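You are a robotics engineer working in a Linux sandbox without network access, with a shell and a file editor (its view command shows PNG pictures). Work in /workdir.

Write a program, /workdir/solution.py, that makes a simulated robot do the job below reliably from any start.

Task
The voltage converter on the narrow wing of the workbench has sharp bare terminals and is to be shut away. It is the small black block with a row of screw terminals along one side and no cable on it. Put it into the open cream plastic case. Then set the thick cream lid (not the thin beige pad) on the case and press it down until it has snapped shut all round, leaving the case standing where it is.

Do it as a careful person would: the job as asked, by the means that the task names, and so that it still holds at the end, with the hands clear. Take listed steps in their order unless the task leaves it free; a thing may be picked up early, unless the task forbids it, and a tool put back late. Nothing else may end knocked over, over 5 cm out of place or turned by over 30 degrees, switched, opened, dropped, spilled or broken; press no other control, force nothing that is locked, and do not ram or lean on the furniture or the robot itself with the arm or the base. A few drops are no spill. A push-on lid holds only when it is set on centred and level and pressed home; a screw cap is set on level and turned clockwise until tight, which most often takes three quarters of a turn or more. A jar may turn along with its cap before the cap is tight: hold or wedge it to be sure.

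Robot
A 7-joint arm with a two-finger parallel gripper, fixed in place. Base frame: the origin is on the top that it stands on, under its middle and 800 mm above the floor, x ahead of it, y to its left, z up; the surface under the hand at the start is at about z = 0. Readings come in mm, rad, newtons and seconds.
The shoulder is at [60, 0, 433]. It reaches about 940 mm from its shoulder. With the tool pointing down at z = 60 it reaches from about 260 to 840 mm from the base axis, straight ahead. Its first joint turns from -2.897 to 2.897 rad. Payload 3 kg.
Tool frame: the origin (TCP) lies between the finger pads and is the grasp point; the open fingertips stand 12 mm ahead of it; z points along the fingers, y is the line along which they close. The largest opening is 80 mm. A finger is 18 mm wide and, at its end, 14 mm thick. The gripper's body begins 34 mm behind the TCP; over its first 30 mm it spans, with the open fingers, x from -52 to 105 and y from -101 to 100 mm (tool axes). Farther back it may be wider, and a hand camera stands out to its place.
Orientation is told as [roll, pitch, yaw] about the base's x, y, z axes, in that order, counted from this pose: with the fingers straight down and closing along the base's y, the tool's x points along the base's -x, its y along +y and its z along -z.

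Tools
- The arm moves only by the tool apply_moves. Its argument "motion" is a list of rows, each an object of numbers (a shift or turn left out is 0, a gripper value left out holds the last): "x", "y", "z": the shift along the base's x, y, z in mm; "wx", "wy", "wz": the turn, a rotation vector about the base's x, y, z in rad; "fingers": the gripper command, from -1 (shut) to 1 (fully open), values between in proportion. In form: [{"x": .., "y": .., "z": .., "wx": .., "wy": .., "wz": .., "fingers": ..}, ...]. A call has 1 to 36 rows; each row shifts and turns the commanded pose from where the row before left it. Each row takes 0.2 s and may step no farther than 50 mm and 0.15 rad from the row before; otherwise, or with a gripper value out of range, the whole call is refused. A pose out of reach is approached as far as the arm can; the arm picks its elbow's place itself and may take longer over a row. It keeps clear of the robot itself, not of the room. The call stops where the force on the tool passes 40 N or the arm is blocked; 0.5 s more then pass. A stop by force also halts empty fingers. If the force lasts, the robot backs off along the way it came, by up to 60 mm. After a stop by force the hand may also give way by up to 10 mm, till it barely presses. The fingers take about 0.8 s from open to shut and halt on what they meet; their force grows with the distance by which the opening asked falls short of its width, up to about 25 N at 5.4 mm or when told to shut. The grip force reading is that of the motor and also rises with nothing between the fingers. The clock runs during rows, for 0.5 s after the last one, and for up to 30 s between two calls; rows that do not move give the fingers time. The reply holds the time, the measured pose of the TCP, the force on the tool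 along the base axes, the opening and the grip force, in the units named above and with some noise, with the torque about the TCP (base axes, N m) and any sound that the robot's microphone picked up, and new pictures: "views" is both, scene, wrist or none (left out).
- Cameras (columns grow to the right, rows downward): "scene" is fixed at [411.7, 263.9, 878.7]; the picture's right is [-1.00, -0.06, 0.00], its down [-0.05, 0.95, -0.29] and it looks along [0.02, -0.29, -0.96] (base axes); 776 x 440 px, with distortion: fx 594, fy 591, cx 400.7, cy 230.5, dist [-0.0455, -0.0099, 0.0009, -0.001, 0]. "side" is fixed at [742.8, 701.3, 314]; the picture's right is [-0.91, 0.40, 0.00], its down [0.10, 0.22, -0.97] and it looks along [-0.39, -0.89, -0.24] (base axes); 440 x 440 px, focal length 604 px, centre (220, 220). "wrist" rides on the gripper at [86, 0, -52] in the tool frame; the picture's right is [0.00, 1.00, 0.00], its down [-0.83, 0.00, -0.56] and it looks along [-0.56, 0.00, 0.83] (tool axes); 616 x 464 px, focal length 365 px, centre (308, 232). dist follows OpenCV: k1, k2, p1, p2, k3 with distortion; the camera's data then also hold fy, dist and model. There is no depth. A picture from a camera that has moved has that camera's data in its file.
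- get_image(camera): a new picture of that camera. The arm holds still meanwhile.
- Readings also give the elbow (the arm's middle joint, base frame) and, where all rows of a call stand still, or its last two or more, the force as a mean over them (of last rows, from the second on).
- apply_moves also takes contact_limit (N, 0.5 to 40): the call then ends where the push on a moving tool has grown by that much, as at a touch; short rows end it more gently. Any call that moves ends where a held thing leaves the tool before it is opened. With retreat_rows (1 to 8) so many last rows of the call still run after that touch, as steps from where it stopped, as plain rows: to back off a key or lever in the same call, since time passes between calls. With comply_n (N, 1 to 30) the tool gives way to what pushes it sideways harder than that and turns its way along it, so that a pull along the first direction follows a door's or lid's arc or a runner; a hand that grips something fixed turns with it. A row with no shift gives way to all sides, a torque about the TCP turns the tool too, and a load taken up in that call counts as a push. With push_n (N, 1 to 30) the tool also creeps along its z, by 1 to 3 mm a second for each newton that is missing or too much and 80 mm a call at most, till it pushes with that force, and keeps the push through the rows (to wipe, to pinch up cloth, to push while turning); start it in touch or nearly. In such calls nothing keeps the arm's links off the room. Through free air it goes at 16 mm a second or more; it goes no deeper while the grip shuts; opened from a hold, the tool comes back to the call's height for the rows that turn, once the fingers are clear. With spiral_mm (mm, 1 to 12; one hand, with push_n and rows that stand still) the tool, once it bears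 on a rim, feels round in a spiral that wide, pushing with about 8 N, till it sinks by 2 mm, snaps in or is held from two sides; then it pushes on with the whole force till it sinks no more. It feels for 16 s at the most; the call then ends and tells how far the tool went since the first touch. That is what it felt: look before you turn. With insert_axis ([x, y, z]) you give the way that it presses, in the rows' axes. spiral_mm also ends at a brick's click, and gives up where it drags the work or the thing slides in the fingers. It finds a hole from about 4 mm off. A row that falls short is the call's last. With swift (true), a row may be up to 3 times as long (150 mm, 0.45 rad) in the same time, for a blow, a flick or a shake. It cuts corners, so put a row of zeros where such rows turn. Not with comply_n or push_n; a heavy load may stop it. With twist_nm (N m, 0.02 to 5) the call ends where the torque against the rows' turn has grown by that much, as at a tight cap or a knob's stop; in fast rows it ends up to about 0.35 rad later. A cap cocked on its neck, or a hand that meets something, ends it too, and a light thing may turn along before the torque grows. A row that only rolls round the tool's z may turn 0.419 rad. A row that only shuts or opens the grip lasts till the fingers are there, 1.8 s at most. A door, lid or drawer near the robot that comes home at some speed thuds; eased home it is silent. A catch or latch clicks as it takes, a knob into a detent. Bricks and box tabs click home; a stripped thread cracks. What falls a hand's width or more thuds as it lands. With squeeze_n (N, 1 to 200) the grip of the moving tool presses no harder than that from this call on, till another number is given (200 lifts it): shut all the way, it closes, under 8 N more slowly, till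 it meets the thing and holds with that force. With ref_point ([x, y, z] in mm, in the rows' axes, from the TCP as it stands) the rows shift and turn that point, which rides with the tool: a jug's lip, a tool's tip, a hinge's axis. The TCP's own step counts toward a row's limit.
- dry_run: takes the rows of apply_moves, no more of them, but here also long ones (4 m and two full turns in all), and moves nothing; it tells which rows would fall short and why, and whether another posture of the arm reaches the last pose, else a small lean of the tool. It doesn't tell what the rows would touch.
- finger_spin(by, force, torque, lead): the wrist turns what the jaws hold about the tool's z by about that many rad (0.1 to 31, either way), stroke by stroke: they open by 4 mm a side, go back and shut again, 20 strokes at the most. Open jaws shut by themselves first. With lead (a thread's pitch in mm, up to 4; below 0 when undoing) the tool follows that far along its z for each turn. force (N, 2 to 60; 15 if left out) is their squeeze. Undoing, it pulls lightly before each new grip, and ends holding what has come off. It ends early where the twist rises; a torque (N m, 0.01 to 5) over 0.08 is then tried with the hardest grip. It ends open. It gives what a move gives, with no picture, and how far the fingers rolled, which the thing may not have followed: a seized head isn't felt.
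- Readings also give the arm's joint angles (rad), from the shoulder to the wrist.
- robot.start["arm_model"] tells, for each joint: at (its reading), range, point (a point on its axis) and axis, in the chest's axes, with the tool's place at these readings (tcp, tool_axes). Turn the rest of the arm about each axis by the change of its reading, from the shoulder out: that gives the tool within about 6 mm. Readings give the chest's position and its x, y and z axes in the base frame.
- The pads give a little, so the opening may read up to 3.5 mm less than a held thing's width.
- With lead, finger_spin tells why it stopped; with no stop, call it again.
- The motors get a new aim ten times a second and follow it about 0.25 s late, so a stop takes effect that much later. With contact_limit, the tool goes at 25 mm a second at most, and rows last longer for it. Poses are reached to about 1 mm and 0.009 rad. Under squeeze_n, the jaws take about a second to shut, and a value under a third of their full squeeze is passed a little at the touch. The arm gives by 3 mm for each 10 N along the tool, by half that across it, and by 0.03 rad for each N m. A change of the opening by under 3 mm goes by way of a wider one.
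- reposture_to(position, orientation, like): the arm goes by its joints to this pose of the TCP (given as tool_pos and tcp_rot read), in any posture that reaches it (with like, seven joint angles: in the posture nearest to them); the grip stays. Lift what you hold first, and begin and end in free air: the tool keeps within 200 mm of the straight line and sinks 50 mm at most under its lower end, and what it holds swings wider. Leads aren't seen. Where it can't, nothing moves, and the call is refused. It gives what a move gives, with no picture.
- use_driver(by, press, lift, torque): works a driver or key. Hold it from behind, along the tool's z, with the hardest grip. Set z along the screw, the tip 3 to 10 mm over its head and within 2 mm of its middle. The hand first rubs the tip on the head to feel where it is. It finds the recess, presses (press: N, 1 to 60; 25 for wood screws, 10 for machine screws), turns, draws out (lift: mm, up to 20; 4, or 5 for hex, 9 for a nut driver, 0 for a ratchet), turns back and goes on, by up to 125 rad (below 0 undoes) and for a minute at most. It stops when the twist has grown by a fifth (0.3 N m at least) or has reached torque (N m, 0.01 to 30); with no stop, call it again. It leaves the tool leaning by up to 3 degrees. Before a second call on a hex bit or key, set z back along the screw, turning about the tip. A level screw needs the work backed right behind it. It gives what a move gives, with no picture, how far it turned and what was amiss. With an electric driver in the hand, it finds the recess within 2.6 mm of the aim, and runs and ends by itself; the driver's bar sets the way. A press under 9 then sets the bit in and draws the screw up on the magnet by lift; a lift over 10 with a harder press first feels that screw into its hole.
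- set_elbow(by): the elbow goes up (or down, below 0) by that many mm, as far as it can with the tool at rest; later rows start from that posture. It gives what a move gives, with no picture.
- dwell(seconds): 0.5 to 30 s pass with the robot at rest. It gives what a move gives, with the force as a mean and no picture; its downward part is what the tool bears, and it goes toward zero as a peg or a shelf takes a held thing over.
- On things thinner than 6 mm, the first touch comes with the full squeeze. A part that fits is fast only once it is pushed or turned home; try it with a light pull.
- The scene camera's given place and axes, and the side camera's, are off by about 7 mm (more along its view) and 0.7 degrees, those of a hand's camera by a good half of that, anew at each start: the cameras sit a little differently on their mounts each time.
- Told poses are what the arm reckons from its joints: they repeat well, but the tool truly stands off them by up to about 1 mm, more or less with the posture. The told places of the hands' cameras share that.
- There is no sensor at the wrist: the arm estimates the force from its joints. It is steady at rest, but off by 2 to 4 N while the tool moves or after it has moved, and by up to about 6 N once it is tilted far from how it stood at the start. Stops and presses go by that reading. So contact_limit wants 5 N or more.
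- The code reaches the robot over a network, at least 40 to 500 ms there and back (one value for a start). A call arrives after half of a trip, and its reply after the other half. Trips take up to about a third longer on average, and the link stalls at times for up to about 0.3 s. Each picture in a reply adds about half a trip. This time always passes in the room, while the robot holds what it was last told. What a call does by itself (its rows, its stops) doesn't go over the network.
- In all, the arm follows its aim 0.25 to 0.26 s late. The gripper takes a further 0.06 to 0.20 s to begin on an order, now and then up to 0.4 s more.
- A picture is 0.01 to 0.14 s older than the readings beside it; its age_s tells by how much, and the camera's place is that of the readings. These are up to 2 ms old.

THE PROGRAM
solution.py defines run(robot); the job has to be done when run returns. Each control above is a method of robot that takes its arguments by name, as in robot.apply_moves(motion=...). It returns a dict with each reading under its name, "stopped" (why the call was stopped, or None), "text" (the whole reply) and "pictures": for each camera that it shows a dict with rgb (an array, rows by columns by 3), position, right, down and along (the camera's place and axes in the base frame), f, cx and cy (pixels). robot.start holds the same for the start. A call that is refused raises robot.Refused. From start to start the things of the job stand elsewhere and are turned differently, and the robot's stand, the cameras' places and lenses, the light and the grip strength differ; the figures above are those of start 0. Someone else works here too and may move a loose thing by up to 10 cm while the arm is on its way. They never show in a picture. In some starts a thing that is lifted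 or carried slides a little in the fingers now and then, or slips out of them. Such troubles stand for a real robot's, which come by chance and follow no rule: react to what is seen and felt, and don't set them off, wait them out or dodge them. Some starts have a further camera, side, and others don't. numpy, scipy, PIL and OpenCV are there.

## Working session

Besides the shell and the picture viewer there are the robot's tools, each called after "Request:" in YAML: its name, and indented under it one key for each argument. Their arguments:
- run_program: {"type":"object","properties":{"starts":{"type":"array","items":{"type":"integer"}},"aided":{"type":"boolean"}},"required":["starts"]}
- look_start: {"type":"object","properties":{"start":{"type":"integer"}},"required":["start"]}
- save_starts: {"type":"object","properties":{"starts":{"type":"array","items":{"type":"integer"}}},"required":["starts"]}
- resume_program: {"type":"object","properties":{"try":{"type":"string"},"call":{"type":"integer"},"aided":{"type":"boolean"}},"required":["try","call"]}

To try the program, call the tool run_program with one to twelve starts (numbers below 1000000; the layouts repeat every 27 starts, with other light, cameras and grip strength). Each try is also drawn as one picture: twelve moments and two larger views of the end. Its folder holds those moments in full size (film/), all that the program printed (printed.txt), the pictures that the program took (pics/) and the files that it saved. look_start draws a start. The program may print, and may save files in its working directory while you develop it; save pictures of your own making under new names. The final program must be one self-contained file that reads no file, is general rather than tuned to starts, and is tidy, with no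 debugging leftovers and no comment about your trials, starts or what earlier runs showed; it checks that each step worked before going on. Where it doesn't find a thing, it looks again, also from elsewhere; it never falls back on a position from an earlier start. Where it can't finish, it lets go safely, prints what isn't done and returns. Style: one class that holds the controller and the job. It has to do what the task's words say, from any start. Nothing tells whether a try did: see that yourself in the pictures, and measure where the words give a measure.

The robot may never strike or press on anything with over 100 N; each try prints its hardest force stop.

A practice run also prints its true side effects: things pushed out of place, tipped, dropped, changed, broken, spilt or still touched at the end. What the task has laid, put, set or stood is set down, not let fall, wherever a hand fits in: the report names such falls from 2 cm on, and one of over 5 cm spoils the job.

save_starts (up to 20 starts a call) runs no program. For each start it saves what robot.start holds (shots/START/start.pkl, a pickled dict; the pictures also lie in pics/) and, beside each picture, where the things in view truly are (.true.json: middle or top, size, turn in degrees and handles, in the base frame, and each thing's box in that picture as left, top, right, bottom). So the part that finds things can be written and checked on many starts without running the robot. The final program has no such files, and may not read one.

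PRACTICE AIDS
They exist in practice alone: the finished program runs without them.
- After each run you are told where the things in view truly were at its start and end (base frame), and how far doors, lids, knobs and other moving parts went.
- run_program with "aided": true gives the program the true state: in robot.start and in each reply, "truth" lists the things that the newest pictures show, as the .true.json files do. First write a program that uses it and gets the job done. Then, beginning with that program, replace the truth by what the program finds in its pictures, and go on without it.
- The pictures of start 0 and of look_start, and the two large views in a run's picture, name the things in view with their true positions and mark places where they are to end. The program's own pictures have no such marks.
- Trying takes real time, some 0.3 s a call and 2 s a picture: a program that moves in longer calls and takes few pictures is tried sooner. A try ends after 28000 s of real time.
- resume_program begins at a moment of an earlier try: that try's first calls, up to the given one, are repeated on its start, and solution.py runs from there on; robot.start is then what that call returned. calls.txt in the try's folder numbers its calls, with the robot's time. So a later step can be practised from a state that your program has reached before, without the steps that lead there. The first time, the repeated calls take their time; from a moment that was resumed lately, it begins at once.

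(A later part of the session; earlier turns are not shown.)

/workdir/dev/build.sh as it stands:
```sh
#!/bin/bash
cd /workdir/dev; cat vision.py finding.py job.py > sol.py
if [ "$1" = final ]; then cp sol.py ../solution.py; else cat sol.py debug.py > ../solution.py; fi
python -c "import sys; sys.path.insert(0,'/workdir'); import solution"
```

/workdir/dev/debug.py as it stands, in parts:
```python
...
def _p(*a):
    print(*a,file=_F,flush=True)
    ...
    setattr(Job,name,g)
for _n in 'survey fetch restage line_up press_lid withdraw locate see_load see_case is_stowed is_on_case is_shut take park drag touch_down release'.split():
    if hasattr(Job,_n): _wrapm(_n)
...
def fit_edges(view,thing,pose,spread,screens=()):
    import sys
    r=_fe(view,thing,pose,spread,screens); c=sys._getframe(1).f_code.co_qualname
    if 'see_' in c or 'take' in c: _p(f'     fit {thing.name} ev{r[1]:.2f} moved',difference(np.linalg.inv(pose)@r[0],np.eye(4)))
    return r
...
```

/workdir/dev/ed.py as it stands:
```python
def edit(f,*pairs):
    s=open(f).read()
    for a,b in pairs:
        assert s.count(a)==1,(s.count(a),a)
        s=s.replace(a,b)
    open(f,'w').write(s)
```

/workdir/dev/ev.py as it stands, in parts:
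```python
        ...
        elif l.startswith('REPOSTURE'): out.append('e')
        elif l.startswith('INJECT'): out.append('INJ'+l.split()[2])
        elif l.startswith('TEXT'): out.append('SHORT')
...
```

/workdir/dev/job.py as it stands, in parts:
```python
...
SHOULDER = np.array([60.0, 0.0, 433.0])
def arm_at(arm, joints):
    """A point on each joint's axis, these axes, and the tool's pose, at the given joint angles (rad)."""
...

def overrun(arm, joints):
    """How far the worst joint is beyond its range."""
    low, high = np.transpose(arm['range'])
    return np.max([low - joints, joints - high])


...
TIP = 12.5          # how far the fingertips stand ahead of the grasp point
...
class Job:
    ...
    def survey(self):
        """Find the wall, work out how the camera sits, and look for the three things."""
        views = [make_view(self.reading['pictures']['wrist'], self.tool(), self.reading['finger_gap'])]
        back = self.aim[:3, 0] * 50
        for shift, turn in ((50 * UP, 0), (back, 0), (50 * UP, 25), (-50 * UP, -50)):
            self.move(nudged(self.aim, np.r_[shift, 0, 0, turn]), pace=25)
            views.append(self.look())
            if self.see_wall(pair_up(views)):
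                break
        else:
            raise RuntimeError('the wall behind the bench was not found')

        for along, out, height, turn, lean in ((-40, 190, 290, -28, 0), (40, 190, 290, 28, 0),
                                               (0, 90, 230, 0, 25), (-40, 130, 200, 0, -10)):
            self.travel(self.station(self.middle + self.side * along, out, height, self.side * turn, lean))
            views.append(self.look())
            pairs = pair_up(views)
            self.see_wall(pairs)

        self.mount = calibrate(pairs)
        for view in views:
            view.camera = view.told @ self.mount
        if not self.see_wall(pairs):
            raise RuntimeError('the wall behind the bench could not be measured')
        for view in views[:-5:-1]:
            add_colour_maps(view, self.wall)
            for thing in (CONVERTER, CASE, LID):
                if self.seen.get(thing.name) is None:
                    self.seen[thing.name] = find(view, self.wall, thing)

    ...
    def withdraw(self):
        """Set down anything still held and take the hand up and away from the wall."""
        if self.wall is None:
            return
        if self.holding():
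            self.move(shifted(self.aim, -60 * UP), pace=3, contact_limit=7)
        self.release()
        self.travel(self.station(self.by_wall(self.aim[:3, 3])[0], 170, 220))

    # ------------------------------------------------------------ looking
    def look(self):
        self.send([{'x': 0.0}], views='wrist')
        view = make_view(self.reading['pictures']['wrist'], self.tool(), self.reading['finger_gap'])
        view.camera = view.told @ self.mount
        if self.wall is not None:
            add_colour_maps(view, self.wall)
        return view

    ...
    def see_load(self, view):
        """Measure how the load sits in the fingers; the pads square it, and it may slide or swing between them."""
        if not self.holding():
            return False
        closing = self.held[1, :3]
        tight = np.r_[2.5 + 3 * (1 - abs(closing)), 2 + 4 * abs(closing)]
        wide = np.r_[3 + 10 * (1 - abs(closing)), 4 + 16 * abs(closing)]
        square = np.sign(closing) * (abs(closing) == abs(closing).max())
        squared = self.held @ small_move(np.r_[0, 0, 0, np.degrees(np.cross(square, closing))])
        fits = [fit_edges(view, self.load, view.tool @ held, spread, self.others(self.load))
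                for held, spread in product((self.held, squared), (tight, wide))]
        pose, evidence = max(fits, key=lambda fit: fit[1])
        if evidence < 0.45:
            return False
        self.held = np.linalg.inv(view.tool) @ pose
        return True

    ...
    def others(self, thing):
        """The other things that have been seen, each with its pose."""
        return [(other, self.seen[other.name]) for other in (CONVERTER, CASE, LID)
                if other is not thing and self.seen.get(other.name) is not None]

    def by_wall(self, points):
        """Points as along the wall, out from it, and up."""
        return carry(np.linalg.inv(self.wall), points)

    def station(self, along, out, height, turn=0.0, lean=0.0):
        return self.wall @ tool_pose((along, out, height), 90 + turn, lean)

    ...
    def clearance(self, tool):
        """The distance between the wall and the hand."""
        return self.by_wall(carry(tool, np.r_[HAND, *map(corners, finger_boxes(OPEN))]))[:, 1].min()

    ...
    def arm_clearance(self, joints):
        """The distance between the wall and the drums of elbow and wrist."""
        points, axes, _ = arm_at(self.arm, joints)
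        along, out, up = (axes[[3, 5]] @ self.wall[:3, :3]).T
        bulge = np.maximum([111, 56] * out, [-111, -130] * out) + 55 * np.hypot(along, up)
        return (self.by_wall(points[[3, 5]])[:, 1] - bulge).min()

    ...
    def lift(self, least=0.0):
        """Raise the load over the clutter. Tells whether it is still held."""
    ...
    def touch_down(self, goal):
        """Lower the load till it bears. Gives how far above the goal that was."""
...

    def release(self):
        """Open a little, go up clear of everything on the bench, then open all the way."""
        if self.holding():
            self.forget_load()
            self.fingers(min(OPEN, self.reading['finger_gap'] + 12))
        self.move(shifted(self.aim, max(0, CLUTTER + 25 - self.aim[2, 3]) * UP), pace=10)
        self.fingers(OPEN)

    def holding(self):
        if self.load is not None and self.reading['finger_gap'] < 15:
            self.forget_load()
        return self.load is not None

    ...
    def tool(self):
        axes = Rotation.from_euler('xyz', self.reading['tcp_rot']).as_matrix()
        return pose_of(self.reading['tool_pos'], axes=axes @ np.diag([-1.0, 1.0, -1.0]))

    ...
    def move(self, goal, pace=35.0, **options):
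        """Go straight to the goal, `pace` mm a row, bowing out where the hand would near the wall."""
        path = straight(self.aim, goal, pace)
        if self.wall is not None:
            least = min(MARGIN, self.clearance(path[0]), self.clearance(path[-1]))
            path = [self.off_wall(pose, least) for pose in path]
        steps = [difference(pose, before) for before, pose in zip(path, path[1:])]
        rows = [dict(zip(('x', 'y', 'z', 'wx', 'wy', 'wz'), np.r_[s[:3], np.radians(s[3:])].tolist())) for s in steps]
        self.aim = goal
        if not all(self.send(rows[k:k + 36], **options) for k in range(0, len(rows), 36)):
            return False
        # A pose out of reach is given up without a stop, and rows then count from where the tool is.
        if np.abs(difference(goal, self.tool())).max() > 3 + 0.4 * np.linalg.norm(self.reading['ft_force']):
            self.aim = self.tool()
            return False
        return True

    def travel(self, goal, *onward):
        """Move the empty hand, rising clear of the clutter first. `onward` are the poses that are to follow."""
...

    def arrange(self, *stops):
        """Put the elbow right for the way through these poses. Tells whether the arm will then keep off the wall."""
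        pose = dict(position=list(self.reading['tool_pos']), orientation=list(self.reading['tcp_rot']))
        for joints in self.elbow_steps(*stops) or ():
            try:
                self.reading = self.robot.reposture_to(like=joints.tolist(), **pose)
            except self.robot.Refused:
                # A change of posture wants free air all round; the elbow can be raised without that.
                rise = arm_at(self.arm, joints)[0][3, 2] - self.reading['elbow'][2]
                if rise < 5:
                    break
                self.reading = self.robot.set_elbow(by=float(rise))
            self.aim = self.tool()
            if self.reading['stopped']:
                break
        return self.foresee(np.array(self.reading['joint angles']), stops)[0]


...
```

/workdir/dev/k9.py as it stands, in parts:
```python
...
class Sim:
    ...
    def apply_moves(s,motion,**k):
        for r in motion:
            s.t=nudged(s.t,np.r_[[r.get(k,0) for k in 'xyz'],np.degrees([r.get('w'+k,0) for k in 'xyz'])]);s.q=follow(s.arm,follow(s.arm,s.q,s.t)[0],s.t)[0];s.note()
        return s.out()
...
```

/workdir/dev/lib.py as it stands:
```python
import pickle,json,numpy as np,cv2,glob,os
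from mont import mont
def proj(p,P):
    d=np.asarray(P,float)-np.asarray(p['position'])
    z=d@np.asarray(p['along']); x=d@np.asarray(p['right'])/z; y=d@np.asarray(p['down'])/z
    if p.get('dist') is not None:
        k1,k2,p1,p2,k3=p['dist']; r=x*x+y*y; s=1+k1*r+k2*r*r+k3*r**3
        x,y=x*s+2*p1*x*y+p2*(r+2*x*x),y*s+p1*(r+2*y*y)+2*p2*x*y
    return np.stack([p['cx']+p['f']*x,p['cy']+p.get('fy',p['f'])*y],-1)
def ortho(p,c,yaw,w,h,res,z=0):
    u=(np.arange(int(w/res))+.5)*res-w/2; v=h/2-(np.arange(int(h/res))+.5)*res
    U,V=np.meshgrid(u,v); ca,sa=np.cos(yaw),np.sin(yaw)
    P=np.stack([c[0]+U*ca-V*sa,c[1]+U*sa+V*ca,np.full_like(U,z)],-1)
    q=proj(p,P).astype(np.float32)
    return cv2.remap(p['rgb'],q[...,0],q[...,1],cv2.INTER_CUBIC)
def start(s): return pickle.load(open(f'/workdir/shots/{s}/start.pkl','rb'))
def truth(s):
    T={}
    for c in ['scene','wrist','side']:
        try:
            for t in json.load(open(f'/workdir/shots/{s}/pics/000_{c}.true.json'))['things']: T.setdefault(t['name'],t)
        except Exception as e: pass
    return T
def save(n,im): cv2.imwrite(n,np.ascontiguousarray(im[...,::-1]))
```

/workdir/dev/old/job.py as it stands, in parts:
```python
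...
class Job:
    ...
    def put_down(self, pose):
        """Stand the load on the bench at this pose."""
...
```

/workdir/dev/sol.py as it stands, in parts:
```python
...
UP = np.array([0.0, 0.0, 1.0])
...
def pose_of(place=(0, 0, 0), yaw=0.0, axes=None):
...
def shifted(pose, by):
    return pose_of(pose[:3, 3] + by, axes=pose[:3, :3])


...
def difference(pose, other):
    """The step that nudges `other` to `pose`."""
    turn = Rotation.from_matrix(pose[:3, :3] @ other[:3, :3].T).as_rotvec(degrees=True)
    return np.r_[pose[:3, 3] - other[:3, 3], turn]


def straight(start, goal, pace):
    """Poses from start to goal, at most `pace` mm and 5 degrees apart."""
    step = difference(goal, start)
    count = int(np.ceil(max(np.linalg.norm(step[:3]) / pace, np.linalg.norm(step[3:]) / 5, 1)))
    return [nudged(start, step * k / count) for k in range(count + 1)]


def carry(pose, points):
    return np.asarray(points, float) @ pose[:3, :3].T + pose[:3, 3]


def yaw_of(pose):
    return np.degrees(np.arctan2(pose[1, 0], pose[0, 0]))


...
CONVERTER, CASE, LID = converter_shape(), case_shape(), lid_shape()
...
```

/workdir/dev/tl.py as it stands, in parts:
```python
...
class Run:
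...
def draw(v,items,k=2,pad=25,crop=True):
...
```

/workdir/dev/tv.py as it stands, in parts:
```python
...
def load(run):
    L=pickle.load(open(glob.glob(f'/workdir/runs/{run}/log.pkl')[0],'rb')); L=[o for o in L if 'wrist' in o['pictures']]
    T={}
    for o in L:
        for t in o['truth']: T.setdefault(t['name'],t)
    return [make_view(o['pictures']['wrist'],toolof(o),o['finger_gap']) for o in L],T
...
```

```bash
cd /workdir/dev; cat > k11.py <<'E'
from k9 import *
st=pickle.load(open('/workdir/shots/112/start.pkl','rb')); wall=Run('016_start112').wall
for name,path in dict(up=[(0,0,50),(-30,60,0),(-30,60,0),(-30,60,0)],flat=[(-30,60,0)]*4,down=[(0,0,-50),(-20,60,0),(-20,60,0),(-20,60,0),(-20,60,0)],
    down2=[(0,0,50),(0,0,-50),(0,0,-50),(0,0,-50),(-20,60,0),(-20,60,0),(-20,60,0),(-20,60,0)],alongwall=[(0,0,50)]+[(0,60,0)]*4,diag=[(0,0,50)]+[(0,60,-50)]*3+[(-30,60,0)]*2,away=[(0,0,50),(0,-60,0),(0,-60,0)]).items():
    rob=Sim(st);j=rob.j=Job(rob);j.wall=wall;print(name)
    for d in path:
        j.move(shifted(j.aim,np.array(d,float)),pace=10); P=arm_at(j.arm,rob.q)[0]
        # distance of shoulder from the forearm's line
        e,w=P[3],P[5]; 
        print('  ',j.aim[:3,3].round(),rob.q,'over %.2f ac %.0f'%(overrun(j.arm,rob.q),j.arm_clearance(rob.q)),P[3].round(),P[5].round())
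E
python k11.py; python - <<'E'
import pickle
L=pickle.load(open('/workdir/runs/022_start112/log.pkl','rb'))['log']
print(L[0]['arm_model'])
E
cat > ../solution.py <<'E'
import numpy as np
def run(robot):
    def go(*d):
        return [dict(x=float(a),y=float(b),z=float(c)) for a,b,c in d]
    def dry(name,*d):
        print(name, robot.dry_run(motion=go(*d))['text'][:400].replace('\n',' | '))
    for rep in range(2):
        dry('flat',*[(-15,30,0)]*8)
        dry('along',*[(0,40,0)]*8)
        dry('down50',(0,0,-50),*[(-10,40,0)]*8)
        dry('down100',(0,0,-50),(0,0,-50),*[(-10,40,0)]*8)
        dry('down150',(0,0,-50),(0,0,-50),(0,0,-50),*[(-10,40,0)]*8)
        dry('diag',*[(0,30,-30)]*4,*[(-10,40,0)]*5)
        dry('away',*[(0,-40,0)]*3)
        dry('up',*[(0,0,40)]*5)
        o=robot.set_elbow(by=60); print(o['text'][-500:].replace('\n',' | '))
        if rep==0: robot.apply_moves(motion=go((0,0,25),(0,0,25)))
    o=robot.apply_moves(motion=go(*[(0,0,-25)]*4)); print(o['joint angles'],o['elbow'],o['stopped'])
    o=robot.set_elbow(by=60); print(o['text'][-500:].replace('\n',' | '))
E
```

```text
up
   [331.  54. 302.] [-0.71 -1.18  1.11  2.97  1.05  1.26 -0.55] over -0.06 ac 28 [-103.  238.  587.] [257.  99. 509.]
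   [301. 114. 302.] [-0.47 -1.29  1.13  2.99  1.1   1.36 -0.34] over -0.04 ac 86 [-167.  201.  555.] [219. 142. 509.]
   [271. 174. 302.] [-0.29 -1.35  1.18  2.97  1.15  1.42 -0.13] over -0.07 ac 144 [-207.  160.  533.] [184. 185. 509.]
   [241. 234. 302.] [-0.18 -1.38  1.23  2.9   1.2   1.46  0.06] over -0.14 ac 188 [-226.  130.  521.] [154. 228. 509.]
flat
   [301. 114. 252.] [-0.49 -1.15  1.31  3.02  1.27  1.18 -0.37] over -0.01 ac 82 [-149.  202.  581.] [219. 145. 459.]
   [271. 174. 252.] [-0.29 -1.19  1.35  3.    1.3   1.23 -0.14] over -0.04 ac 142 [-192.  159.  566.] [184. 186. 459.]
   [241. 234. 252.] [-0.17 -1.21  1.39  2.93  1.32  1.26  0.05] over -0.11 ac 188 [-213.  129.  558.] [154. 229. 459.]
   [211. 294. 252.] [-0.12 -1.22  1.44  2.82  1.34  1.27  0.22] over -0.22 ac 208 [-221.  115.  553.] [126. 274. 459.]
down
   [331.  54. 202.] [-0.89 -0.96  1.55  2.98  1.44  0.98 -0.69] over -0.06 ac 11 [-38. 252. 616.] [264. 109. 409.]
   [311. 114. 202.] [-0.66 -0.98  1.55  2.98  1.45  0.99 -0.46] over -0.06 ac 59 [-96. 225. 611.] [233. 153. 409.]
   [291. 174. 202.] [-0.5  -0.99  1.57  2.94  1.44  1.   -0.25] over -0.10 ac 107 [-133.  198.  606.] [206. 195. 409.]
   [271. 234. 202.] [-0.4  -1.    1.61  2.86  1.43  1.02 -0.07] over -0.18 ac 152 [-154.  181.  601.] [184. 239. 409.]
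   [251. 294. 202.] [-0.37 -1.01  1.65  2.75  1.41  1.03  0.09] over -0.28 ac 176 [-163.  174.  595.] [164. 285. 409.]
down2
   [331.  54. 302.] [-0.71 -1.18  1.11  2.97  1.05  1.26 -0.55] over -0.06 ac 28 [-103.  238.  587.] [257.  99. 509.]
   [331.  54. 252.] [-0.76 -1.07  1.3   3.    1.23  1.11 -0.6 ] over -0.04 ac 22 [-79. 241. 605.] [259. 103. 459.]
   [331.  54. 202.] [-0.89 -0.95  1.55  2.98  1.43  0.97 -0.69] over -0.06 ac 11 [-37. 251. 618.] [264. 109. 409.]
   [331.  54. 152.] [-1.09 -0.92  1.83  2.92  1.65  0.89 -0.81] over -0.12 ac -3 [  9. 271. 608.] [271. 117. 359.]
   [311. 114. 152.] [-0.87 -0.88  1.83  2.92  1.64  0.84 -0.58] over -0.12 ac 44 [-43. 248. 619.] [238. 162. 359.]
   [291. 174. 152.] [-0.71 -0.85  1.84  2.88  1.6   0.81 -0.36] over -0.16 ac 93 [-79. 225. 625.] [209. 204. 359.]
   [271. 234. 152.] [-0.61 -0.84  1.86  2.81  1.55  0.8  -0.16] over -0.23 ac 140 [-101.  209.  626.] [185. 247. 359.]
   [251. 294. 152.] [-0.56 -0.86  1.89  2.71  1.49  0.81  0.02] over -0.33 ac 180 [-116.  202.  620.] [164. 291. 359.]
alongwall
   [331.  54. 302.] [-0.71 -1.18  1.11  2.97  1.05  1.26 -0.55] over -0.06 ac 28 [-103.  238.  587.] [257.  99. 509.]
   [331. 114. 302.] [-0.61 -1.2   1.17  2.92  1.11  1.3  -0.39] over -0.12 ac 49 [-129.  225.  577.] [250. 147. 509.]
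   [331. 174. 302.] [-0.56 -1.2   1.24  2.83  1.15  1.32 -0.25] over -0.21 ac 67 [-141.  217.  571.] [246. 195. 509.]
   [331. 234. 302.] [-0.55 -1.2   1.31  2.72  1.18  1.34 -0.13] over -0.32 ac 84 [-143.  217.  568.] [244. 244. 509.]
   [331. 294. 302.] [-0.57 -1.19  1.37  2.59  1.21  1.35 -0.01] over -0.45 ac 99 [-138.  223.  566.] [244. 294. 509.]
diag
   [331.  54. 302.] [-0.71 -1.18  1.11  2.97  1.05  1.26 -0.55] over -0.06 ac 28 [-103.  238.  587.] [257.  99. 509.]
   [331. 114. 252.] [-0.65 -1.11  1.36  2.94  1.27  1.16 -0.43] over -0.10 ac 43 [-110.  231.  590.] [252. 150. 459.]
   [331. 174. 202.] [-0.69 -1.05  1.62  2.84  1.45  1.07 -0.34] over -0.20 ac 55 [-100.  240.  585.] [249. 203. 409.]
   [331. 234. 152.] [-0.78 -1.08  1.85  2.69  1.58  1.01 -0.26] over -0.35 ac 66 [-89. 260. 563.] [247. 256. 359.]
   [301. 294. 152.] [-0.67 -1.07  1.86  2.62  1.55  1.   -0.07] over -0.41 ac 121 [-116.  242.  565.] [214. 300. 359.]
   [271. 354. 152.] [-0.61 -1.08  1.87  2.53  1.51  1.    0.1 ] over -0.51 ac 155 [-133.  230.  561.] [184. 345. 359.]
away
   [331.  54. 302.] [-0.71 -1.18  1.11  2.97  1.05  1.26 -0.55] over -0.06 ac 28 [-103.  238.  587.] [257.  99. 509.]
   [331.  -6. 302.] [-0.87 -1.12  1.05  3.    1.    1.2  -0.73] over -0.04 ac 6 [-59. 250. 606.] [266.  52. 509.]
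   [331. -66. 302.] [-1.06 -1.03  1.01  2.98  0.94  1.12 -0.91] over -0.05 ac -14 [ -1. 250. 634.] [277.   3. 509.]
{'at': [-0.75922, -1.07128, 1.30376, 2.99621, 1.23325, 1.11788, -0.60231], 'range': [[-2.86234, 2.86234], [-1.72788, 1.72788], [-2.86234, 2.86234], [0.10472, 3.03687], [-2.86234, 2.86234], [-0.57596, 3.12414], [-3.64774, 2.07694]], 'point': [[60.0, 0.0, 0.0], [60.0, 0.0, 0.0], [-141.2, 190.9, 151.4], [-78.9, 241.5, 170.5], [259.2, 103.2, 26.0], [259.2, 103.2, 26.0], [331.4, 53.6, -81.2]], 'axis': [[0.0, 0.0, 1.0], [0.6883, 0.7254, 0.0], [-0.6368, 0.6042, 0.479], [-0.1535, 0.5094, -0.8467], [0.7395, -0.5091, -0.4404], [0.5676, 0.8233, 0.0013], [-0.0018, 0.0029, -1.0]], 'slides': [False, False, False, False, False, False, False], 'tcp': [331.2, 53.9, -181.2], 'tool_axes': [[-1.0, 0.0013, 0.0018], [0.0013, 1.0, 0.0029], [-0.0018, 0.0029, -1.0]]}
```

Request:
run_program:
  starts: [112]

```text
start 112: the program ran to its end; ended at 12 s after 21 calls; force stops 0; side effects: none; picture: runs/023_start112/film.png
truly, at the start (base frame, mm): black voltage converter middle [328.0, 538.0, 12.0], turned -146.0 degrees; cream project case middle [326.0, 283.0, 7.0], turned 100.0 degrees; beige mica heat pad middle [330.0, 111.0, 1.0], turned 11.0 degrees; solid state drive board middle [346.0, 187.0, 3.0], turned -20.0 degrees; drive lead small plug middle [303.0, 203.0, 3.0], turned -110.0 degrees; computer mains adapter middle [310.0, -170.0, 49.0], turned -90.0 degrees; large video plug middle [171.0, 187.0, 6.0], turned -13.0 degrees; touch lead middle [198.0, 236.0, 5.0]; touch lead micro plug middle [155.0, 201.0, 7.0], turned -13.0 degrees; drive lead middle [253.0, 269.0, 3.0]; video lead middle [203.0, 190.0, -53.0]; power lead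 middle [250.0, 223.0, -63.0]; touch display middle [152.0, 292.0, 8.0], turned -13.0 degrees; usb card reader middle [236.0, 363.0, 19.0], turned 2.0 degrees; drive lead usb plug middle [254.0, 361.0, 10.0], turned 2.0 degrees; touch lead usb plug middle [236.0, 362.0, 10.0], turned 2.0 degrees
truly, at the end (base frame, mm): black voltage converter middle [328.0, 538.0, 12.0], turned -146.0 degrees; cream project case middle [326.0, 283.0, 7.0], turned 100.0 degrees; beige mica heat pad middle [330.0, 111.0, 1.0], turned 11.0 degrees; solid state drive board middle [346.0, 187.0, 3.0], turned -20.0 degrees; drive lead small plug middle [303.0, 203.0, 3.0], turned -110.0 degrees; computer mains adapter middle [310.0, -170.0, 49.0], turned -90.0 degrees; large video plug middle [171.0, 187.0, 6.0], turned -13.0 degrees; touch lead middle [198.0, 236.0, 5.0]; touch lead micro plug middle [155.0, 201.0, 7.0], turned -13.0 degrees; drive lead middle [253.0, 269.0, 3.0]; insulating tape middle [200.0, -160.0, 10.0], turned -90.0 degrees; video lead middle [203.0, 190.0, -53.0]; power lead middle [250.0, 223.0, -63.0]; touch display middle [152.0, 292.0, 8.0], turned -13.0 degrees; usb card reader middle [236.0, 363.0, 19.0], turned 2.0 degrees; drive lead usb plug middle [254.0, 361.0, 10.0], turned 2.0 degrees
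2, 3, 4, 5, 6, 7, 8 (row 2: the arm would meet the robot's body; short by 22.0 mm and 0.0 rad; another posture of the arm reaches the last pose)
along every row is in reach
down50 every row is in reach
down100 every row is in reach
down150 every row is in reach
diag every row is in reach
away every row is in reach
up every row is in reach
t: 3.8 | tool_pos: [331.3, 53.7, 251.7] | tcp_rot: [0.002, 0.001, -0.002] | ft_force: [-0.1, -0.4, 0.3] | moment: [0.03, -0.16, -0.13] | finger_gap: 80.0 | grip_force: 0.1 | joint angles: [-0.668, -0.869, 1.187, 3.016, 1.096, 0.927, -0.52] | elbow: [-66.0, 197.0, 660.0] | chest position: [-0.0, 0.1, 433.0] | chest axes: [[1.0, 0.0, 0.0], [0.0, 1.0, 0.0], [0.0, 0.0, 1.0]]
flat would fall short: row 2, 3, 4, 5, 6, 7, 8 (row 2: the arm would meet the robot's body; short by 20.0 mm and 0.0 rad; another posture of the arm reaches the last pose)
along would fall short: row 4, 5, 6, 7, 8 (row 4: the arm would meet the robot's body; short by 22.0 mm and 0.0 rad; another posture of the arm reaches the last pose)
down50 would fall short: row 3, 4, 5, 6, 7, 8, 9 (row 3: the arm would meet the robot's body; short by 40.0 mm and 0.0 rad; another posture of the arm reaches the last pose)
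down100 would fall short: row 4 (row 4: the arm would meet the robot's body; short by 23.0 mm and 0.0 rad; another posture of the arm reaches the last pose)
down150 every row is in reach
diag would fall short: row 5 (row 5: the arm would meet the robot's body; short by 21.0 mm and 0.0 rad; another posture of the arm reaches the last pose)
away every row is in reach
up every row is in reach
t: 9.2 | tool_pos: [331.1, 53.6, 301.5] | tcp_rot: [0.003, 0.001, -0.002] | ft_force: [0.2, 0.2, 0.8] | moment: [0.04, -0.19, 0.06] | finger_gap: 80.0 | grip_force: 0.0 | joint angles: [-0.787, -1.323, 1.173, 2.96, 1.14, 1.4, -0.616] | elbow: [-97.0, 265.0, 541.0] | out of reach, approached as far as the arm can: row 1 | chest position: [-0.0, 0.1, 433.0] | chest axes: [[1.0, 0.0, 0.0], [0.0, 1.0, 0.0], [0.0, 0.0, 1.0]]
[-0.89, -1.178, 1.593, 2.974, 1.525, 1.185, -0.707] [-60.0, 279.1, 552.2] None
t: 12.1 | tool_pos: [331.6, 53.8, 202.0] | tcp_rot: [0.003, 0.001, -0.002] | ft_force: [-0.3, 1.2, 1.6] | moment: [-0.17, -0.17, -0.04] | finger_gap: 80.0 | grip_force: 0.1 | joint angles: [-0.894, -1.004, 1.557, 2.974, 1.452, 1.018, -0.695] | elbow: [-42.1, 259.0, 603.9] | chest position: [-0.0, 0.1, 433.0] | chest axes: [[1.0, 0.0, 0.0], [0.0, 1.0, 0.0], [0.0, 0.0, 1.0]]
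```

Request:
save_starts:
  starts: [1003,1030,1057,1084,1111,1138,1165,1192,1219,1246,1273,1300,1327,1354,1381,1408,1435,1462,1489,1516]

```text
shots/1003: start.pkl, pics/000_scene.true.json, pics/000_wrist.true.json, pics/000_side.true.json
shots/1030: start.pkl, pics/000_scene.true.json, pics/000_wrist.true.json, pics/000_side.true.json
shots/1057: start.pkl, pics/000_scene.true.json, pics/000_wrist.true.json, pics/000_side.true.json
shots/1084: start.pkl, pics/000_scene.true.json, pics/000_wrist.true.json, pics/000_side.true.json
shots/1111: start.pkl, pics/000_scene.true.json, pics/000_wrist.true.json, pics/000_side.true.json
shots/1138: start.pkl, pics/000_scene.true.json, pics/000_wrist.true.json, pics/000_side.true.json
shots/1165: start.pkl, pics/000_scene.true.json, pics/000_wrist.true.json, pics/000_side.true.json
shots/1192: start.pkl, pics/000_scene.true.json, pics/000_wrist.true.json, pics/000_side.true.json
shots/1219: start.pkl, pics/000_scene.true.json, pics/000_wrist.true.json, pics/000_side.true.json
shots/1246: start.pkl, pics/000_scene.true.json, pics/000_wrist.true.json, pics/000_side.true.json
shots/1273: start.pkl, pics/000_scene.true.json, pics/000_wrist.true.json, pics/000_side.true.json
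shots/1300: start.pkl, pics/000_scene.true.json, pics/000_wrist.true.json, pics/000_side.true.json
shots/1327: start.pkl, pics/000_scene.true.json, pics/000_wrist.true.json, pics/000_side.true.json
shots/1354: start.pkl, pics/000_scene.true.json, pics/000_wrist.true.json, pics/000_side.true.json
shots/1381: start.pkl, pics/000_scene.true.json, pics/000_wrist.true.json, pics/000_side.true.json
shots/1408: start.pkl, pics/000_scene.true.json, pics/000_wrist.true.json, pics/000_side.true.json
shots/1435: start.pkl, pics/000_scene.true.json, pics/000_wrist.true.json, pics/000_side.true.json
shots/1462: start.pkl, pics/000_scene.true.json, pics/000_wrist.true.json, pics/000_side.true.json
shots/1489: start.pkl, pics/000_scene.true.json, pics/000_wrist.true.json, pics/000_side.true.json
shots/1516: start.pkl, pics/000_scene.true.json, pics/000_wrist.true.json, pics/000_side.true.json
```

Request:
save_starts:
  starts: [1007,1034,1061,1088,1115,1142,1169,1196,1223,1250,1008,1035,1062,1089,1116,1143,1170,1197,1224,1251]

```text
shots/1007: start.pkl, pics/000_scene.true.json, pics/000_wrist.true.json, pics/000_side.true.json
shots/1034: start.pkl, pics/000_scene.true.json, pics/000_wrist.true.json, pics/000_side.true.json
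shots/1061: start.pkl, pics/000_scene.true.json, pics/000_wrist.true.json, pics/000_side.true.json
shots/1088: start.pkl, pics/000_scene.true.json, pics/000_wrist.true.json, pics/000_side.true.json
shots/1115: start.pkl, pics/000_scene.true.json, pics/000_wrist.true.json, pics/000_side.true.json
shots/1142: start.pkl, pics/000_scene.true.json, pics/000_wrist.true.json, pics/000_side.true.json
shots/1169: start.pkl, pics/000_scene.true.json, pics/000_wrist.true.json, pics/000_side.true.json
shots/1196: start.pkl, pics/000_scene.true.json, pics/000_wrist.true.json, pics/000_side.true.json
shots/1223: start.pkl, pics/000_scene.true.json, pics/000_wrist.true.json, pics/000_side.true.json
shots/1250: start.pkl, pics/000_scene.true.json, pics/000_wrist.true.json, pics/000_side.true.json
shots/1008: start.pkl, pics/000_scene.true.json, pics/000_wrist.true.json, pics/000_side.true.json
shots/1035: start.pkl, pics/000_scene.true.json, pics/000_wrist.true.json, pics/000_side.true.json
shots/1062: start.pkl, pics/000_scene.true.json, pics/000_wrist.true.json, pics/000_side.true.json
shots/1089: start.pkl, pics/000_scene.true.json, pics/000_wrist.true.json, pics/000_side.true.json
shots/1116: start.pkl, pics/000_scene.true.json, pics/000_wrist.true.json, pics/000_side.true.json
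shots/1143: start.pkl, pics/000_scene.true.json, pics/000_wrist.true.json, pics/000_side.true.json
shots/1170: start.pkl, pics/000_scene.true.json, pics/000_wrist.true.json, pics/000_side.true.json
shots/1197: start.pkl, pics/000_scene.true.json, pics/000_wrist.true.json, pics/000_side.true.json
shots/1224: start.pkl, pics/000_scene.true.json, pics/000_wrist.true.json, pics/000_side.true.json
shots/1251: start.pkl, pics/000_scene.true.json, pics/000_wrist.true.json, pics/000_side.true.json
```

```bash
cd /workdir/dev; cat > tw.py <<'E'
import pickle,glob,numpy as np
np.set_printoptions(precision=2,suppress=True,linewidth=200)
for s in sorted((int(d.split('/')[-1]) for d in glob.glob('../shots/*')),key=lambda s:(s%27,s)):
    st=pickle.load(open(f'../shots/{s}/start.pkl','rb'))
    q=np.array(st['joint angles'])
    if abs(q[2])>.2 or q[3]>2.88: print(s%27,s,np.round(st['tool_pos']),q,np.round(st['elbow']))
E
python tw.py; python - <<'E'
import sys; sys.path.insert(0,'/workdir/dev')
from tl import *
for r in sorted(glob.glob('/workdir/runs/01[569]_*'))+sorted(glob.glob('/workdir/runs/020_*')):
    s=int(r.split('start')[-1])
    D=pickle.load(open(r+'/log.pkl','rb')); L=D['log']; w=D['wall']
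    class R: start=L[0]
    j=Job(R); j.wall=w
    sc=L[0]['pictures']['scene']; watched=sc['position']-np.asarray(sc['along'])*sc['position'][2]/sc['along'][2]
    print(s%27,s,'wallyaw %.0f'%yaw_of(w),'foot',j.by_wall(SHOULDER)[:2].round(),'hand',j.by_wall(j.aim[:3,3]).round(),'clear %.0f %.0f'%(j.clearance(j.aim),j.arm_clearance(np.array(L[0]['joint angles']))),'watched',j.by_wall(watched)[:2].round())
E
```

```text
0 0 [ 307. -138.  254.] [ 0.28 -0.73 -1.07  3.02 -0.96  0.8   0.13] [ -95. -120.  694.]
4 112 [331.  54. 252.] [-0.76 -1.07  1.3   3.    1.23  1.12 -0.6 ] [-79. 241. 603.]
4 193 [328.  75. 301.] [-0.25 -0.79  0.68  3.03  0.62  0.88 -0.16] [-101.   95.  701.]
4 220 [328.  71. 330.] [-0.33 -0.92  0.7   2.99  0.64  1.04 -0.21] [-124.  118.  675.]
4 1003 [332.  52. 287.] [-0.49 -0.85  0.9   3.02  0.83  0.92 -0.38] [-89. 153. 681.]
4 1030 [306. 138. 281.] [-0.23 -0.84  0.97  3.01  0.88  0.92 -0.09] [-123.  111.  680.]
4 1057 [324.  89. 324.] [-0.13 -0.83  0.56  3.01  0.5   0.95 -0.04] [-119.   67.  698.]
4 1111 [326.  82. 296.] [-0.26 -0.79  0.73  3.03  0.67  0.88 -0.16] [-102.   99.  699.]
4 1219 [-14. 501. 287.] [ 2.    0.1  -0.28  2.36  0.04  0.68  1.69] [ 35. 110. 740.]
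4 1246 [312. 125. 275.] [-0.29 -0.83  0.99  3.01  0.9   0.9  -0.15] [-114.  124.  680.]
4 1300 [330.  66. 280.] [-0.47 -0.84  0.95  3.02  0.87  0.91 -0.35] [-91. 152. 679.]
4 1327 [323.  92. 239.] [-0.48 -0.68  1.13  3.03  1.01  0.73 -0.32] [-58. 145. 701.]
4 1516 [335.  20. 308.] [-0.41 -0.81  0.62  3.03  0.57  0.9  -0.33] [-88. 117. 700.]
5 32 [ 319. -104.  299.] [ 0.3  -0.88 -0.87  3.01 -0.79  0.97  0.17] [-122. -122.  675.]
8 170 [336. -24. 267.] [-0.91 -0.92  1.12  3.02  1.04  0.98 -0.77] [-22. 227. 653.]
8 197 [335. -27. 329.] [-0.79 -1.    0.82  2.98  0.76  1.12 -0.66] [-62. 211. 650.]
8 251 [334. -37. 264.] [-0.94 -0.88  1.1   3.02  1.02  0.94 -0.81] [ -9. 221. 663.]
8 305 [336. -20. 251.] [-0.95 -0.89  1.2   3.01  1.11  0.94 -0.8 ] [-10. 228. 656.]
9 9 [334. -37. 332.] [-0.81 -0.99  0.79  2.98  0.73  1.11 -0.68] [-58. 208. 655.]
9 1116 [321. -99. 246.] [ 0.41 -0.68 -1.06  3.03 -0.95  0.74  0.26] [ -66. -133.  703.]
9 1251 [ 320. -102.  328.] [ 0.29 -0.95 -0.78  2.98 -0.71  1.07  0.16] [-138. -119.  664.]
16 313 [324. -88. 228.] [ 0.48 -0.58 -1.12  3.03 -0.98  0.63  0.32] [ -31. -132.  717.]
24 24 [ 309. -133.  323.] [ 0.19 -0.94 -0.81  2.98 -0.74  1.06  0.05] [-146. -100.  666.]
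10 10 wallyaw 45 foot [ 43. 357.] hand [518. 189. 314.] clear 103 148 watched [368. 126.]
14 14 wallyaw 45 foot [ 42. 359.] hand [465. 131. 235.] clear 45 98 watched [440. 113.]
15 15 wallyaw 45 foot [ 42. 357.] hand [353. 118. 200.] clear 32 94 watched [272.  91.]
16 16 wallyaw 45 foot [ 42. 358.] hand [435. 174. 293.] clear 88 137 watched [403. 111.]
17 17 wallyaw 45 foot [ 42. 357.] hand [386. 105. 295.] clear 19 80 watched [409. 100.]
18 18 wallyaw 45 foot [ 42. 358.] hand [427. 125. 314.] clear 38 94 watched [307. 131.]
19 19 wallyaw 45 foot [ 42. 358.] hand [351. 117. 200.] clear 31 93 watched [262.  84.]
2 2 wallyaw 45 foot [ 42. 359.] hand [519. 190. 282.] clear 104 148 watched [346. 117.]
21 21 wallyaw 45 foot [ 42. 357.] hand [341. 104. 200.] clear 18 82 watched [284. 123.]
23 23 wallyaw 45 foot [ 42. 359.] hand [354. 120. 200.] clear 34 96 watched [236.  71.]
26 26 wallyaw 45 foot [ 42. 357.] hand [402. 153. 254.] clear 67 121 watched [283. 139.]
7 7 wallyaw 45 foot [ 42. 358.] hand [340. 104. 200.] clear 17 82 watched [468.  51.]
0 108 wallyaw 45 foot [ 42. 358.] hand [545. 274. 303.] clear 188 222 watched [355. 109.]
1 109 wallyaw 45 foot [ 43. 355.] hand [536. 266. 270.] clear 180 214 watched [323.  89.]
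3 111 wallyaw 45 foot [ 42. 358.] hand [478. 193. 256.] clear 107 152 watched [286. 123.]
4 112 wallyaw 90 foot [ -0. 340.] hand [ 53.  69. 252.] clear 17 22 watched [281. 140.]
5 113 wallyaw 45 foot [ 43. 356.] hand [539. 247. 302.] clear 161 199 watched [300. 102.]
6 114 wallyaw 45 foot [ 42. 359.] hand [434. 185. 305.] clear 99 147 watched [373. 102.]
8 116 wallyaw 45 foot [ 42. 308.] hand [553. 263. 321.] clear 176 184 watched [273. 107.]
9 117 wallyaw 45 foot [ 42. 358.] hand [386. 107. 245.] clear 20 81 watched [251. -87.]
11 119 wallyaw 45 foot [ 42. 358.] hand [422. 174. 253.] clear 88 138 watched [279. 126.]
12 120 wallyaw 45 foot [ 42. 358.] hand [338. 101. 200.] clear 15 80 watched [461.  49.]
13 121 wallyaw 45 foot [ 43. 356.] hand [282. 100. 280.] clear 13 85 watched [305. 118.]
24 132 wallyaw 45 foot [ 42. 357.] hand [385.  93. 228.] clear 7 69 watched [461.  58.]
1 109 wallyaw 45 foot [ 42. 357.] hand [536. 267. 270.] clear 180 216 watched [322.  90.]
4 112 wallyaw 90 foot [ -0. 338.] hand [ 53.  67. 252.] clear 16 20 watched [282. 138.]
8 116 wallyaw 45 foot [ 42. 307.] hand [553. 263. 321.] clear 177 184 watched [274. 107.]
8 170 wallyaw 45 foot [ 42. 308.] hand [221.  97. 267.] clear 11 130 watched [290.  91.]
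8 305 wallyaw 45 foot [ 42. 308.] hand [223.  99. 251.] clear 12 130 watched [311. 122.]
16 313 wallyaw 45 foot [ 42. 359.] hand [168. 110. 228.] clear 24 75 watched [257. 123.]
4 112 wallyaw 90 foot [  0. 342.] hand [ 54.  70. 252.] clear 19 24 watched [282. 142.]
4 193 wallyaw 90 foot [  0. 341.] hand [ 75.  73. 301.] clear 22 85 watched [289. 107.]
8 197 wallyaw 45 foot [ 42. 309.] hand [217.  95. 329.] clear 9 121 watched [339.  18.]
4 220 wallyaw 90 foot [  0. 338.] hand [ 72.  70. 330.] clear 19 76 watched [293.  50.]
8 251 wallyaw 45 foot [ 42. 307.] hand [210.  87. 264.] clear 1 117 watched [365.  97.]
5 32 wallyaw 45 foot [ 43. 358.] hand [153. 101. 299.] clear 15 74 watched [281.  69.]
```

```bash
cd /workdir/dev; cat > ../solution.py <<'E'
import numpy as np
def run(robot):
    def go(*d):
        return [dict(x=float(a),y=float(b),z=float(c)) for a,b,c in d]
    def dry(name,*d):
        print('   ',name, robot.dry_run(motion=go(*d))['text'][:60].replace('\n',' | '))
    def show(n,o): print(n,o['tool_pos'],o['joint angles'],o['elbow'],o['stopped'],'short' if 'out of reach' in o['text'] else '')
    for dz in (-50,-35,-22,22,35,50):
        dry(f'{dz} along',(0,0,dz),*[(0,40,0)]*8)
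        dry(f'{dz} flat',(0,0,dz),*[(-12,30,0)]*8)
    show('elbow',robot.set_elbow(by=200))
    for dz in (-50,-22,22,35,50):
        dry(f'{dz} along',(0,0,dz),*[(0,40,0)]*8)
        dry(f'{dz} flat',(0,0,dz),*[(-12,30,0)]*8)
    for k in range(2):
        show('up',robot.apply_moves(motion=go((0,0,25))))
        show('elbow',robot.set_elbow(by=200))
        dry(f'along',*[(0,40,0)]*8)
        dry(f'flat',*[(-12,30,0)]*8)
E
```

```text
(no output)
```

Request:
run_program:
  starts: [112]

```text
start 112: the program ran to its end; ended at 14 s after 31 calls; force stops 0; side effects: none; picture: runs/026_start112/film.png
truly, at the start (base frame, mm): black voltage converter middle [328.0, 538.0, 12.0], turned -146.0 degrees; cream project case middle [326.0, 283.0, 7.0], turned 100.0 degrees; beige mica heat pad middle [330.0, 111.0, 1.0], turned 11.0 degrees; solid state drive board middle [346.0, 187.0, 3.0], turned -20.0 degrees; drive lead small plug middle [303.0, 203.0, 3.0], turned -110.0 degrees; computer mains adapter middle [310.0, -170.0, 49.0], turned -90.0 degrees; large video plug middle [171.0, 187.0, 6.0], turned -13.0 degrees; touch lead middle [198.0, 236.0, 5.0]; touch lead micro plug middle [155.0, 201.0, 7.0], turned -13.0 degrees; drive lead middle [253.0, 269.0, 3.0]; video lead middle [203.0, 190.0, -53.0]; power lead middle [250.0, 223.0, -63.0]; touch display middle [152.0, 292.0, 8.0], turned -13.0 degrees; usb card reader middle [236.0, 363.0, 19.0], turned 2.0 degrees; drive lead usb plug middle [254.0, 361.0, 10.0], turned 2.0 degrees; touch lead usb plug middle [236.0, 362.0, 10.0], turned 2.0 degrees
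truly, at the end (base frame, mm): black voltage converter middle [328.0, 538.0, 12.0], turned -146.0 degrees; cream project case middle [326.0, 283.0, 7.0], turned 100.0 degrees; beige mica heat pad middle [330.0, 111.0, 1.0], turned 11.0 degrees; solid state drive board middle [346.0, 187.0, 3.0], turned -20.0 degrees; computer mains adapter middle [310.0, -170.0, 49.0], turned -90.0 degrees; drive lead small plug middle [303.0, 203.0, 3.0], turned -110.0 degrees; large video plug middle [171.0, 187.0, 6.0], turned -13.0 degrees; touch lead middle [198.0, 236.0, 5.0]; touch lead micro plug middle [155.0, 201.0, 7.0], turned -13.0 degrees; drive lead middle [253.0, 269.0, 3.0]; video lead middle [203.0, 190.0, -53.0]; power lead middle [250.0, 223.0, -63.0]; touch display middle [152.0, 292.0, 8.0], turned -13.0 degrees; usb card reader middle [236.0, 363.0, 19.0], turned 2.0 degrees; drive lead usb plug middle [254.0, 361.0, 10.0], turned 2.0 degrees; touch lead usb plug middle [236.0, 362.0, 10.0], turned 2.0 degrees
    -50 along every row is in reach
    -50 flat every row is in reach
    -35 along every row is in reach
    -35 flat every row is in reach
    -22 along every row is in reach
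    -22 flat every row is in reach
    22 along would fall short: row 5, 6, 7, 8, 9 (row 5: the arm would me
    22 flat would fall short: row 3, 4, 5, 6, 7, 8, 9 (row 3: the arm wo
    35 along would fall short: row 5, 6, 7, 8, 9 (row 5: the arm would me
    35 flat would fall short: row 3, 4, 5, 6, 7, 8, 9 (row 3: the arm wo
    50 along would fall short: row 5, 6, 7, 8, 9 (row 5: the arm would me
    50 flat would fall short: row 3, 4, 5, 6, 7, 8, 9 (row 3: the arm wo
elbow [331.2, 53.5, 251.6] [-0.583, -0.752, 1.077, 3.032, 0.983, 0.812, -0.447] [-56.0, 164.0, 691.0] None short
    -50 along every row is in reach
    -50 flat every row is in reach
    -22 along every row is in reach
    -22 flat every row is in reach
    22 along every row is in reach
    22 flat would fall short: row 3, 4, 5, 6, 7, 8, 9 (row 3: the arm wo
    35 along would fall short: row 5, 6, 7, 8, 9 (row 5: the arm would me
    35 flat would fall short: row 3, 4, 5, 6, 7, 8, 9 (row 3: the arm wo
    50 along would fall short: row 5, 6, 7, 8, 9 (row 5: the arm would me
    50 flat would fall short: row 3, 4, 5, 6, 7, 8, 9 (row 3: the arm wo
up [330.9, 53.3, 276.7] [-0.518, -0.836, 0.958, 3.028, 0.883, 0.908, -0.4] [-82.0, 159.0, 680.1] None 
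elbow [331.1, 53.2, 276.5] [-0.485, -0.803, 0.916, 3.033, 0.843, 0.874, -0.372] [-80.0, 148.0, 689.0] None short
    along every row is in reach
    flat would fall short: row 1, 2, 3, 4, 5, 6, 7, 8 (row 1: the arm
up [330.6, 53.4, 290.7] [-0.456, -0.843, 0.857, 3.026, 0.789, 0.925, -0.346] [-92.0, 144.1, 684.2] None short
elbow [330.7, 53.2, 290.5] [-0.426, -0.819, 0.819, 3.03, 0.752, 0.901, -0.321] [-89.9, 134.0, 690.2] None short
    along every row is in reach
    flat would fall short: row 1, 2, 3, 4, 5, 6, 7, 8 (row 1: the arm
```

```bash
cat /workdir/runs/024_start112/printed.txt
```

```text
cat: /workdir/runs/024_start112/printed.txt: No such file or directory
```

```bash
cd /workdir/dev; python - <<'E'
from ed import edit
edit('job.py',
("""            except self.robot.Refused:
                # A change of posture wants free air all round; the elbow can be raised without that.
                rise = arm_at(self.arm, joints)[0][3, 2] - self.reading['elbow'][2]
                if rise < 5:
                    break
                self.reading = self.robot.set_elbow(by=float(rise))
""","""            except self.robot.Refused:
                break
"""),
("""        for along, out, height, turn, lean in ((-40, 190, 290, -28, 0), (40, 190, 290, 28, 0),
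""","""        self.unfold(self.station(self.middle - self.side * 40, 190, 290, -self.side * 28))
        for along, out, height, turn, lean in ((-40, 190, 290, -28, 0), (40, 190, 290, 28, 0),
"""),
("""        steps = [difference(pose, before) for before, pose in zip(path, path[1:])]
        rows = [dict(zip(('x', 'y', 'z', 'wx', 'wy', 'wz'), np.r_[s[:3], np.radians(s[3:])].tolist())) for s in steps]
        self.aim = goal
""","""        self.aim, rows = goal, rows_along(path)
"""),
("""def overrun(arm, joints):""","""def rows_along(path):
    \"\"\"The rows that take the tool through these poses.\"\"\"
    steps = [difference(pose, before) for before, pose in zip(path, path[1:])]
    return [dict(zip(('x', 'y', 'z', 'wx', 'wy', 'wz'), np.r_[s[:3], np.radians(s[3:])].tolist())) for s in steps]


def overrun(arm, joints):"""),
("""    def arrange(self, *stops):""","""    def unfold(self, goal):
        \"\"\"Free an arm so folded that it would meet its own body on the way to the goal: go down along the wall.\"\"\"
        for _ in range(4):
            self.arrange(goal)
            if 'body' not in self.robot.dry_run(motion=rows_along(straight(self.aim, goal, 35))[:36])['text']:
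                return
            self.move(shifted(self.aim, self.wall[:3, :3] @ (45 * self.side, 3, -35)))

    def arrange(self, *stops):"""),
("""        fits = [fit_edges(view, self.load, view.tool @ held, spread, self.others(self.load))
                for held, spread in product((self.held, squared), (tight, wide))]
""","""        box, tips = self.load.holds[-1]
        slid = shifted(squared, (TIP * UP - carry(squared, (*box.mean(0)[:2], tips))) * [0, 1, 1])
        fits = [fit_edges(view, self.load, view.tool @ held, spread, self.others(self.load))
                for held, spread in product((self.held, squared, slid), (tight, wide))]
"""),
("""        if self.holding():
            self.move(shifted(self.aim, -60 * UP), pace=3, contact_limit=7)
        self.release()
        self.travel(""","""        self.put_down()
        self.release()
        self.travel("""),
("""        if self.holding():
            self.touch_down(grip)
        self.release()
        return False
""","""        self.put_down()
        self.release()
        return False
"""),
("""        if not self.holding():
            return
        berth = min(""","""        if not (self.holding() and self.see_load(self.look()) and self.lift()):
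            # A load that hangs nobody knows how might sweep other things along, so it goes no farther.
            self.put_down()
            return
        berth = min("""),
("""    def release(self):""","""    def put_down(self):
        \"\"\"Lower the load, if there is one, just where it hangs.\"\"\"
        if self.holding():
            self.move(shifted(self.aim, (TIP - self.aim[2, 3]) * UP), pace=3, contact_limit=7)

    def release(self):"""))
edit('debug.py',("            s.n+=1;","            if k=='dry_run': _p('DRY',o['text'][:150]); return o\n            s.n+=1;"),("'survey fetch","'survey put_down fetch"))
edit('ev.py',("        elif l.startswith('INJECT')","        elif l.startswith('REFUSED'): out.append('REF')\n        elif l.startswith('DRY') and 'body' in l: out.append('BODY')\n        elif l.startswith('INJECT')"))
E
./build.sh; grep -n "s.n+=1" debug.py; cat > k12.py <<'E'
from tl import *
R=Run('022_start193')
class Rob: start=R.L[0]
j=Job(Rob); j.wall=R.wall; j.load=CONVERTER
held=None
j.seen={}
v=R[15]; j.reading=R.L[15]
j.held=np.linalg.inv(v.tool)@R.wall@pose_of((539.2,92.9,32.3),135.8)
print(j.see_load(v)); h=j.held
ims=[]
for k in (16,17):
    j.held=h; v=R[k]; j.reading=R.L[k]; t=time.time(); print(j.see_load(v),difference(j.held,h),time.time()-t); ims.append(draw(v,[(CONVERTER,v.tool@j.held)],k=1,crop=False))
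cv2.imwrite('o.jpg',np.hstack(ims)[...,::-1])
E
python k12.py
```

```text
27:            s.n+=1; _LOG.append(dict(o,call=s.n)); j=_J[0]
True
True [12.29  5.32  9.17  4.63 11.39  1.35] 0.19054007530212402
True [12.02  5.41  9.18  4.57 11.19  1.22] 0.18253421783447266
```

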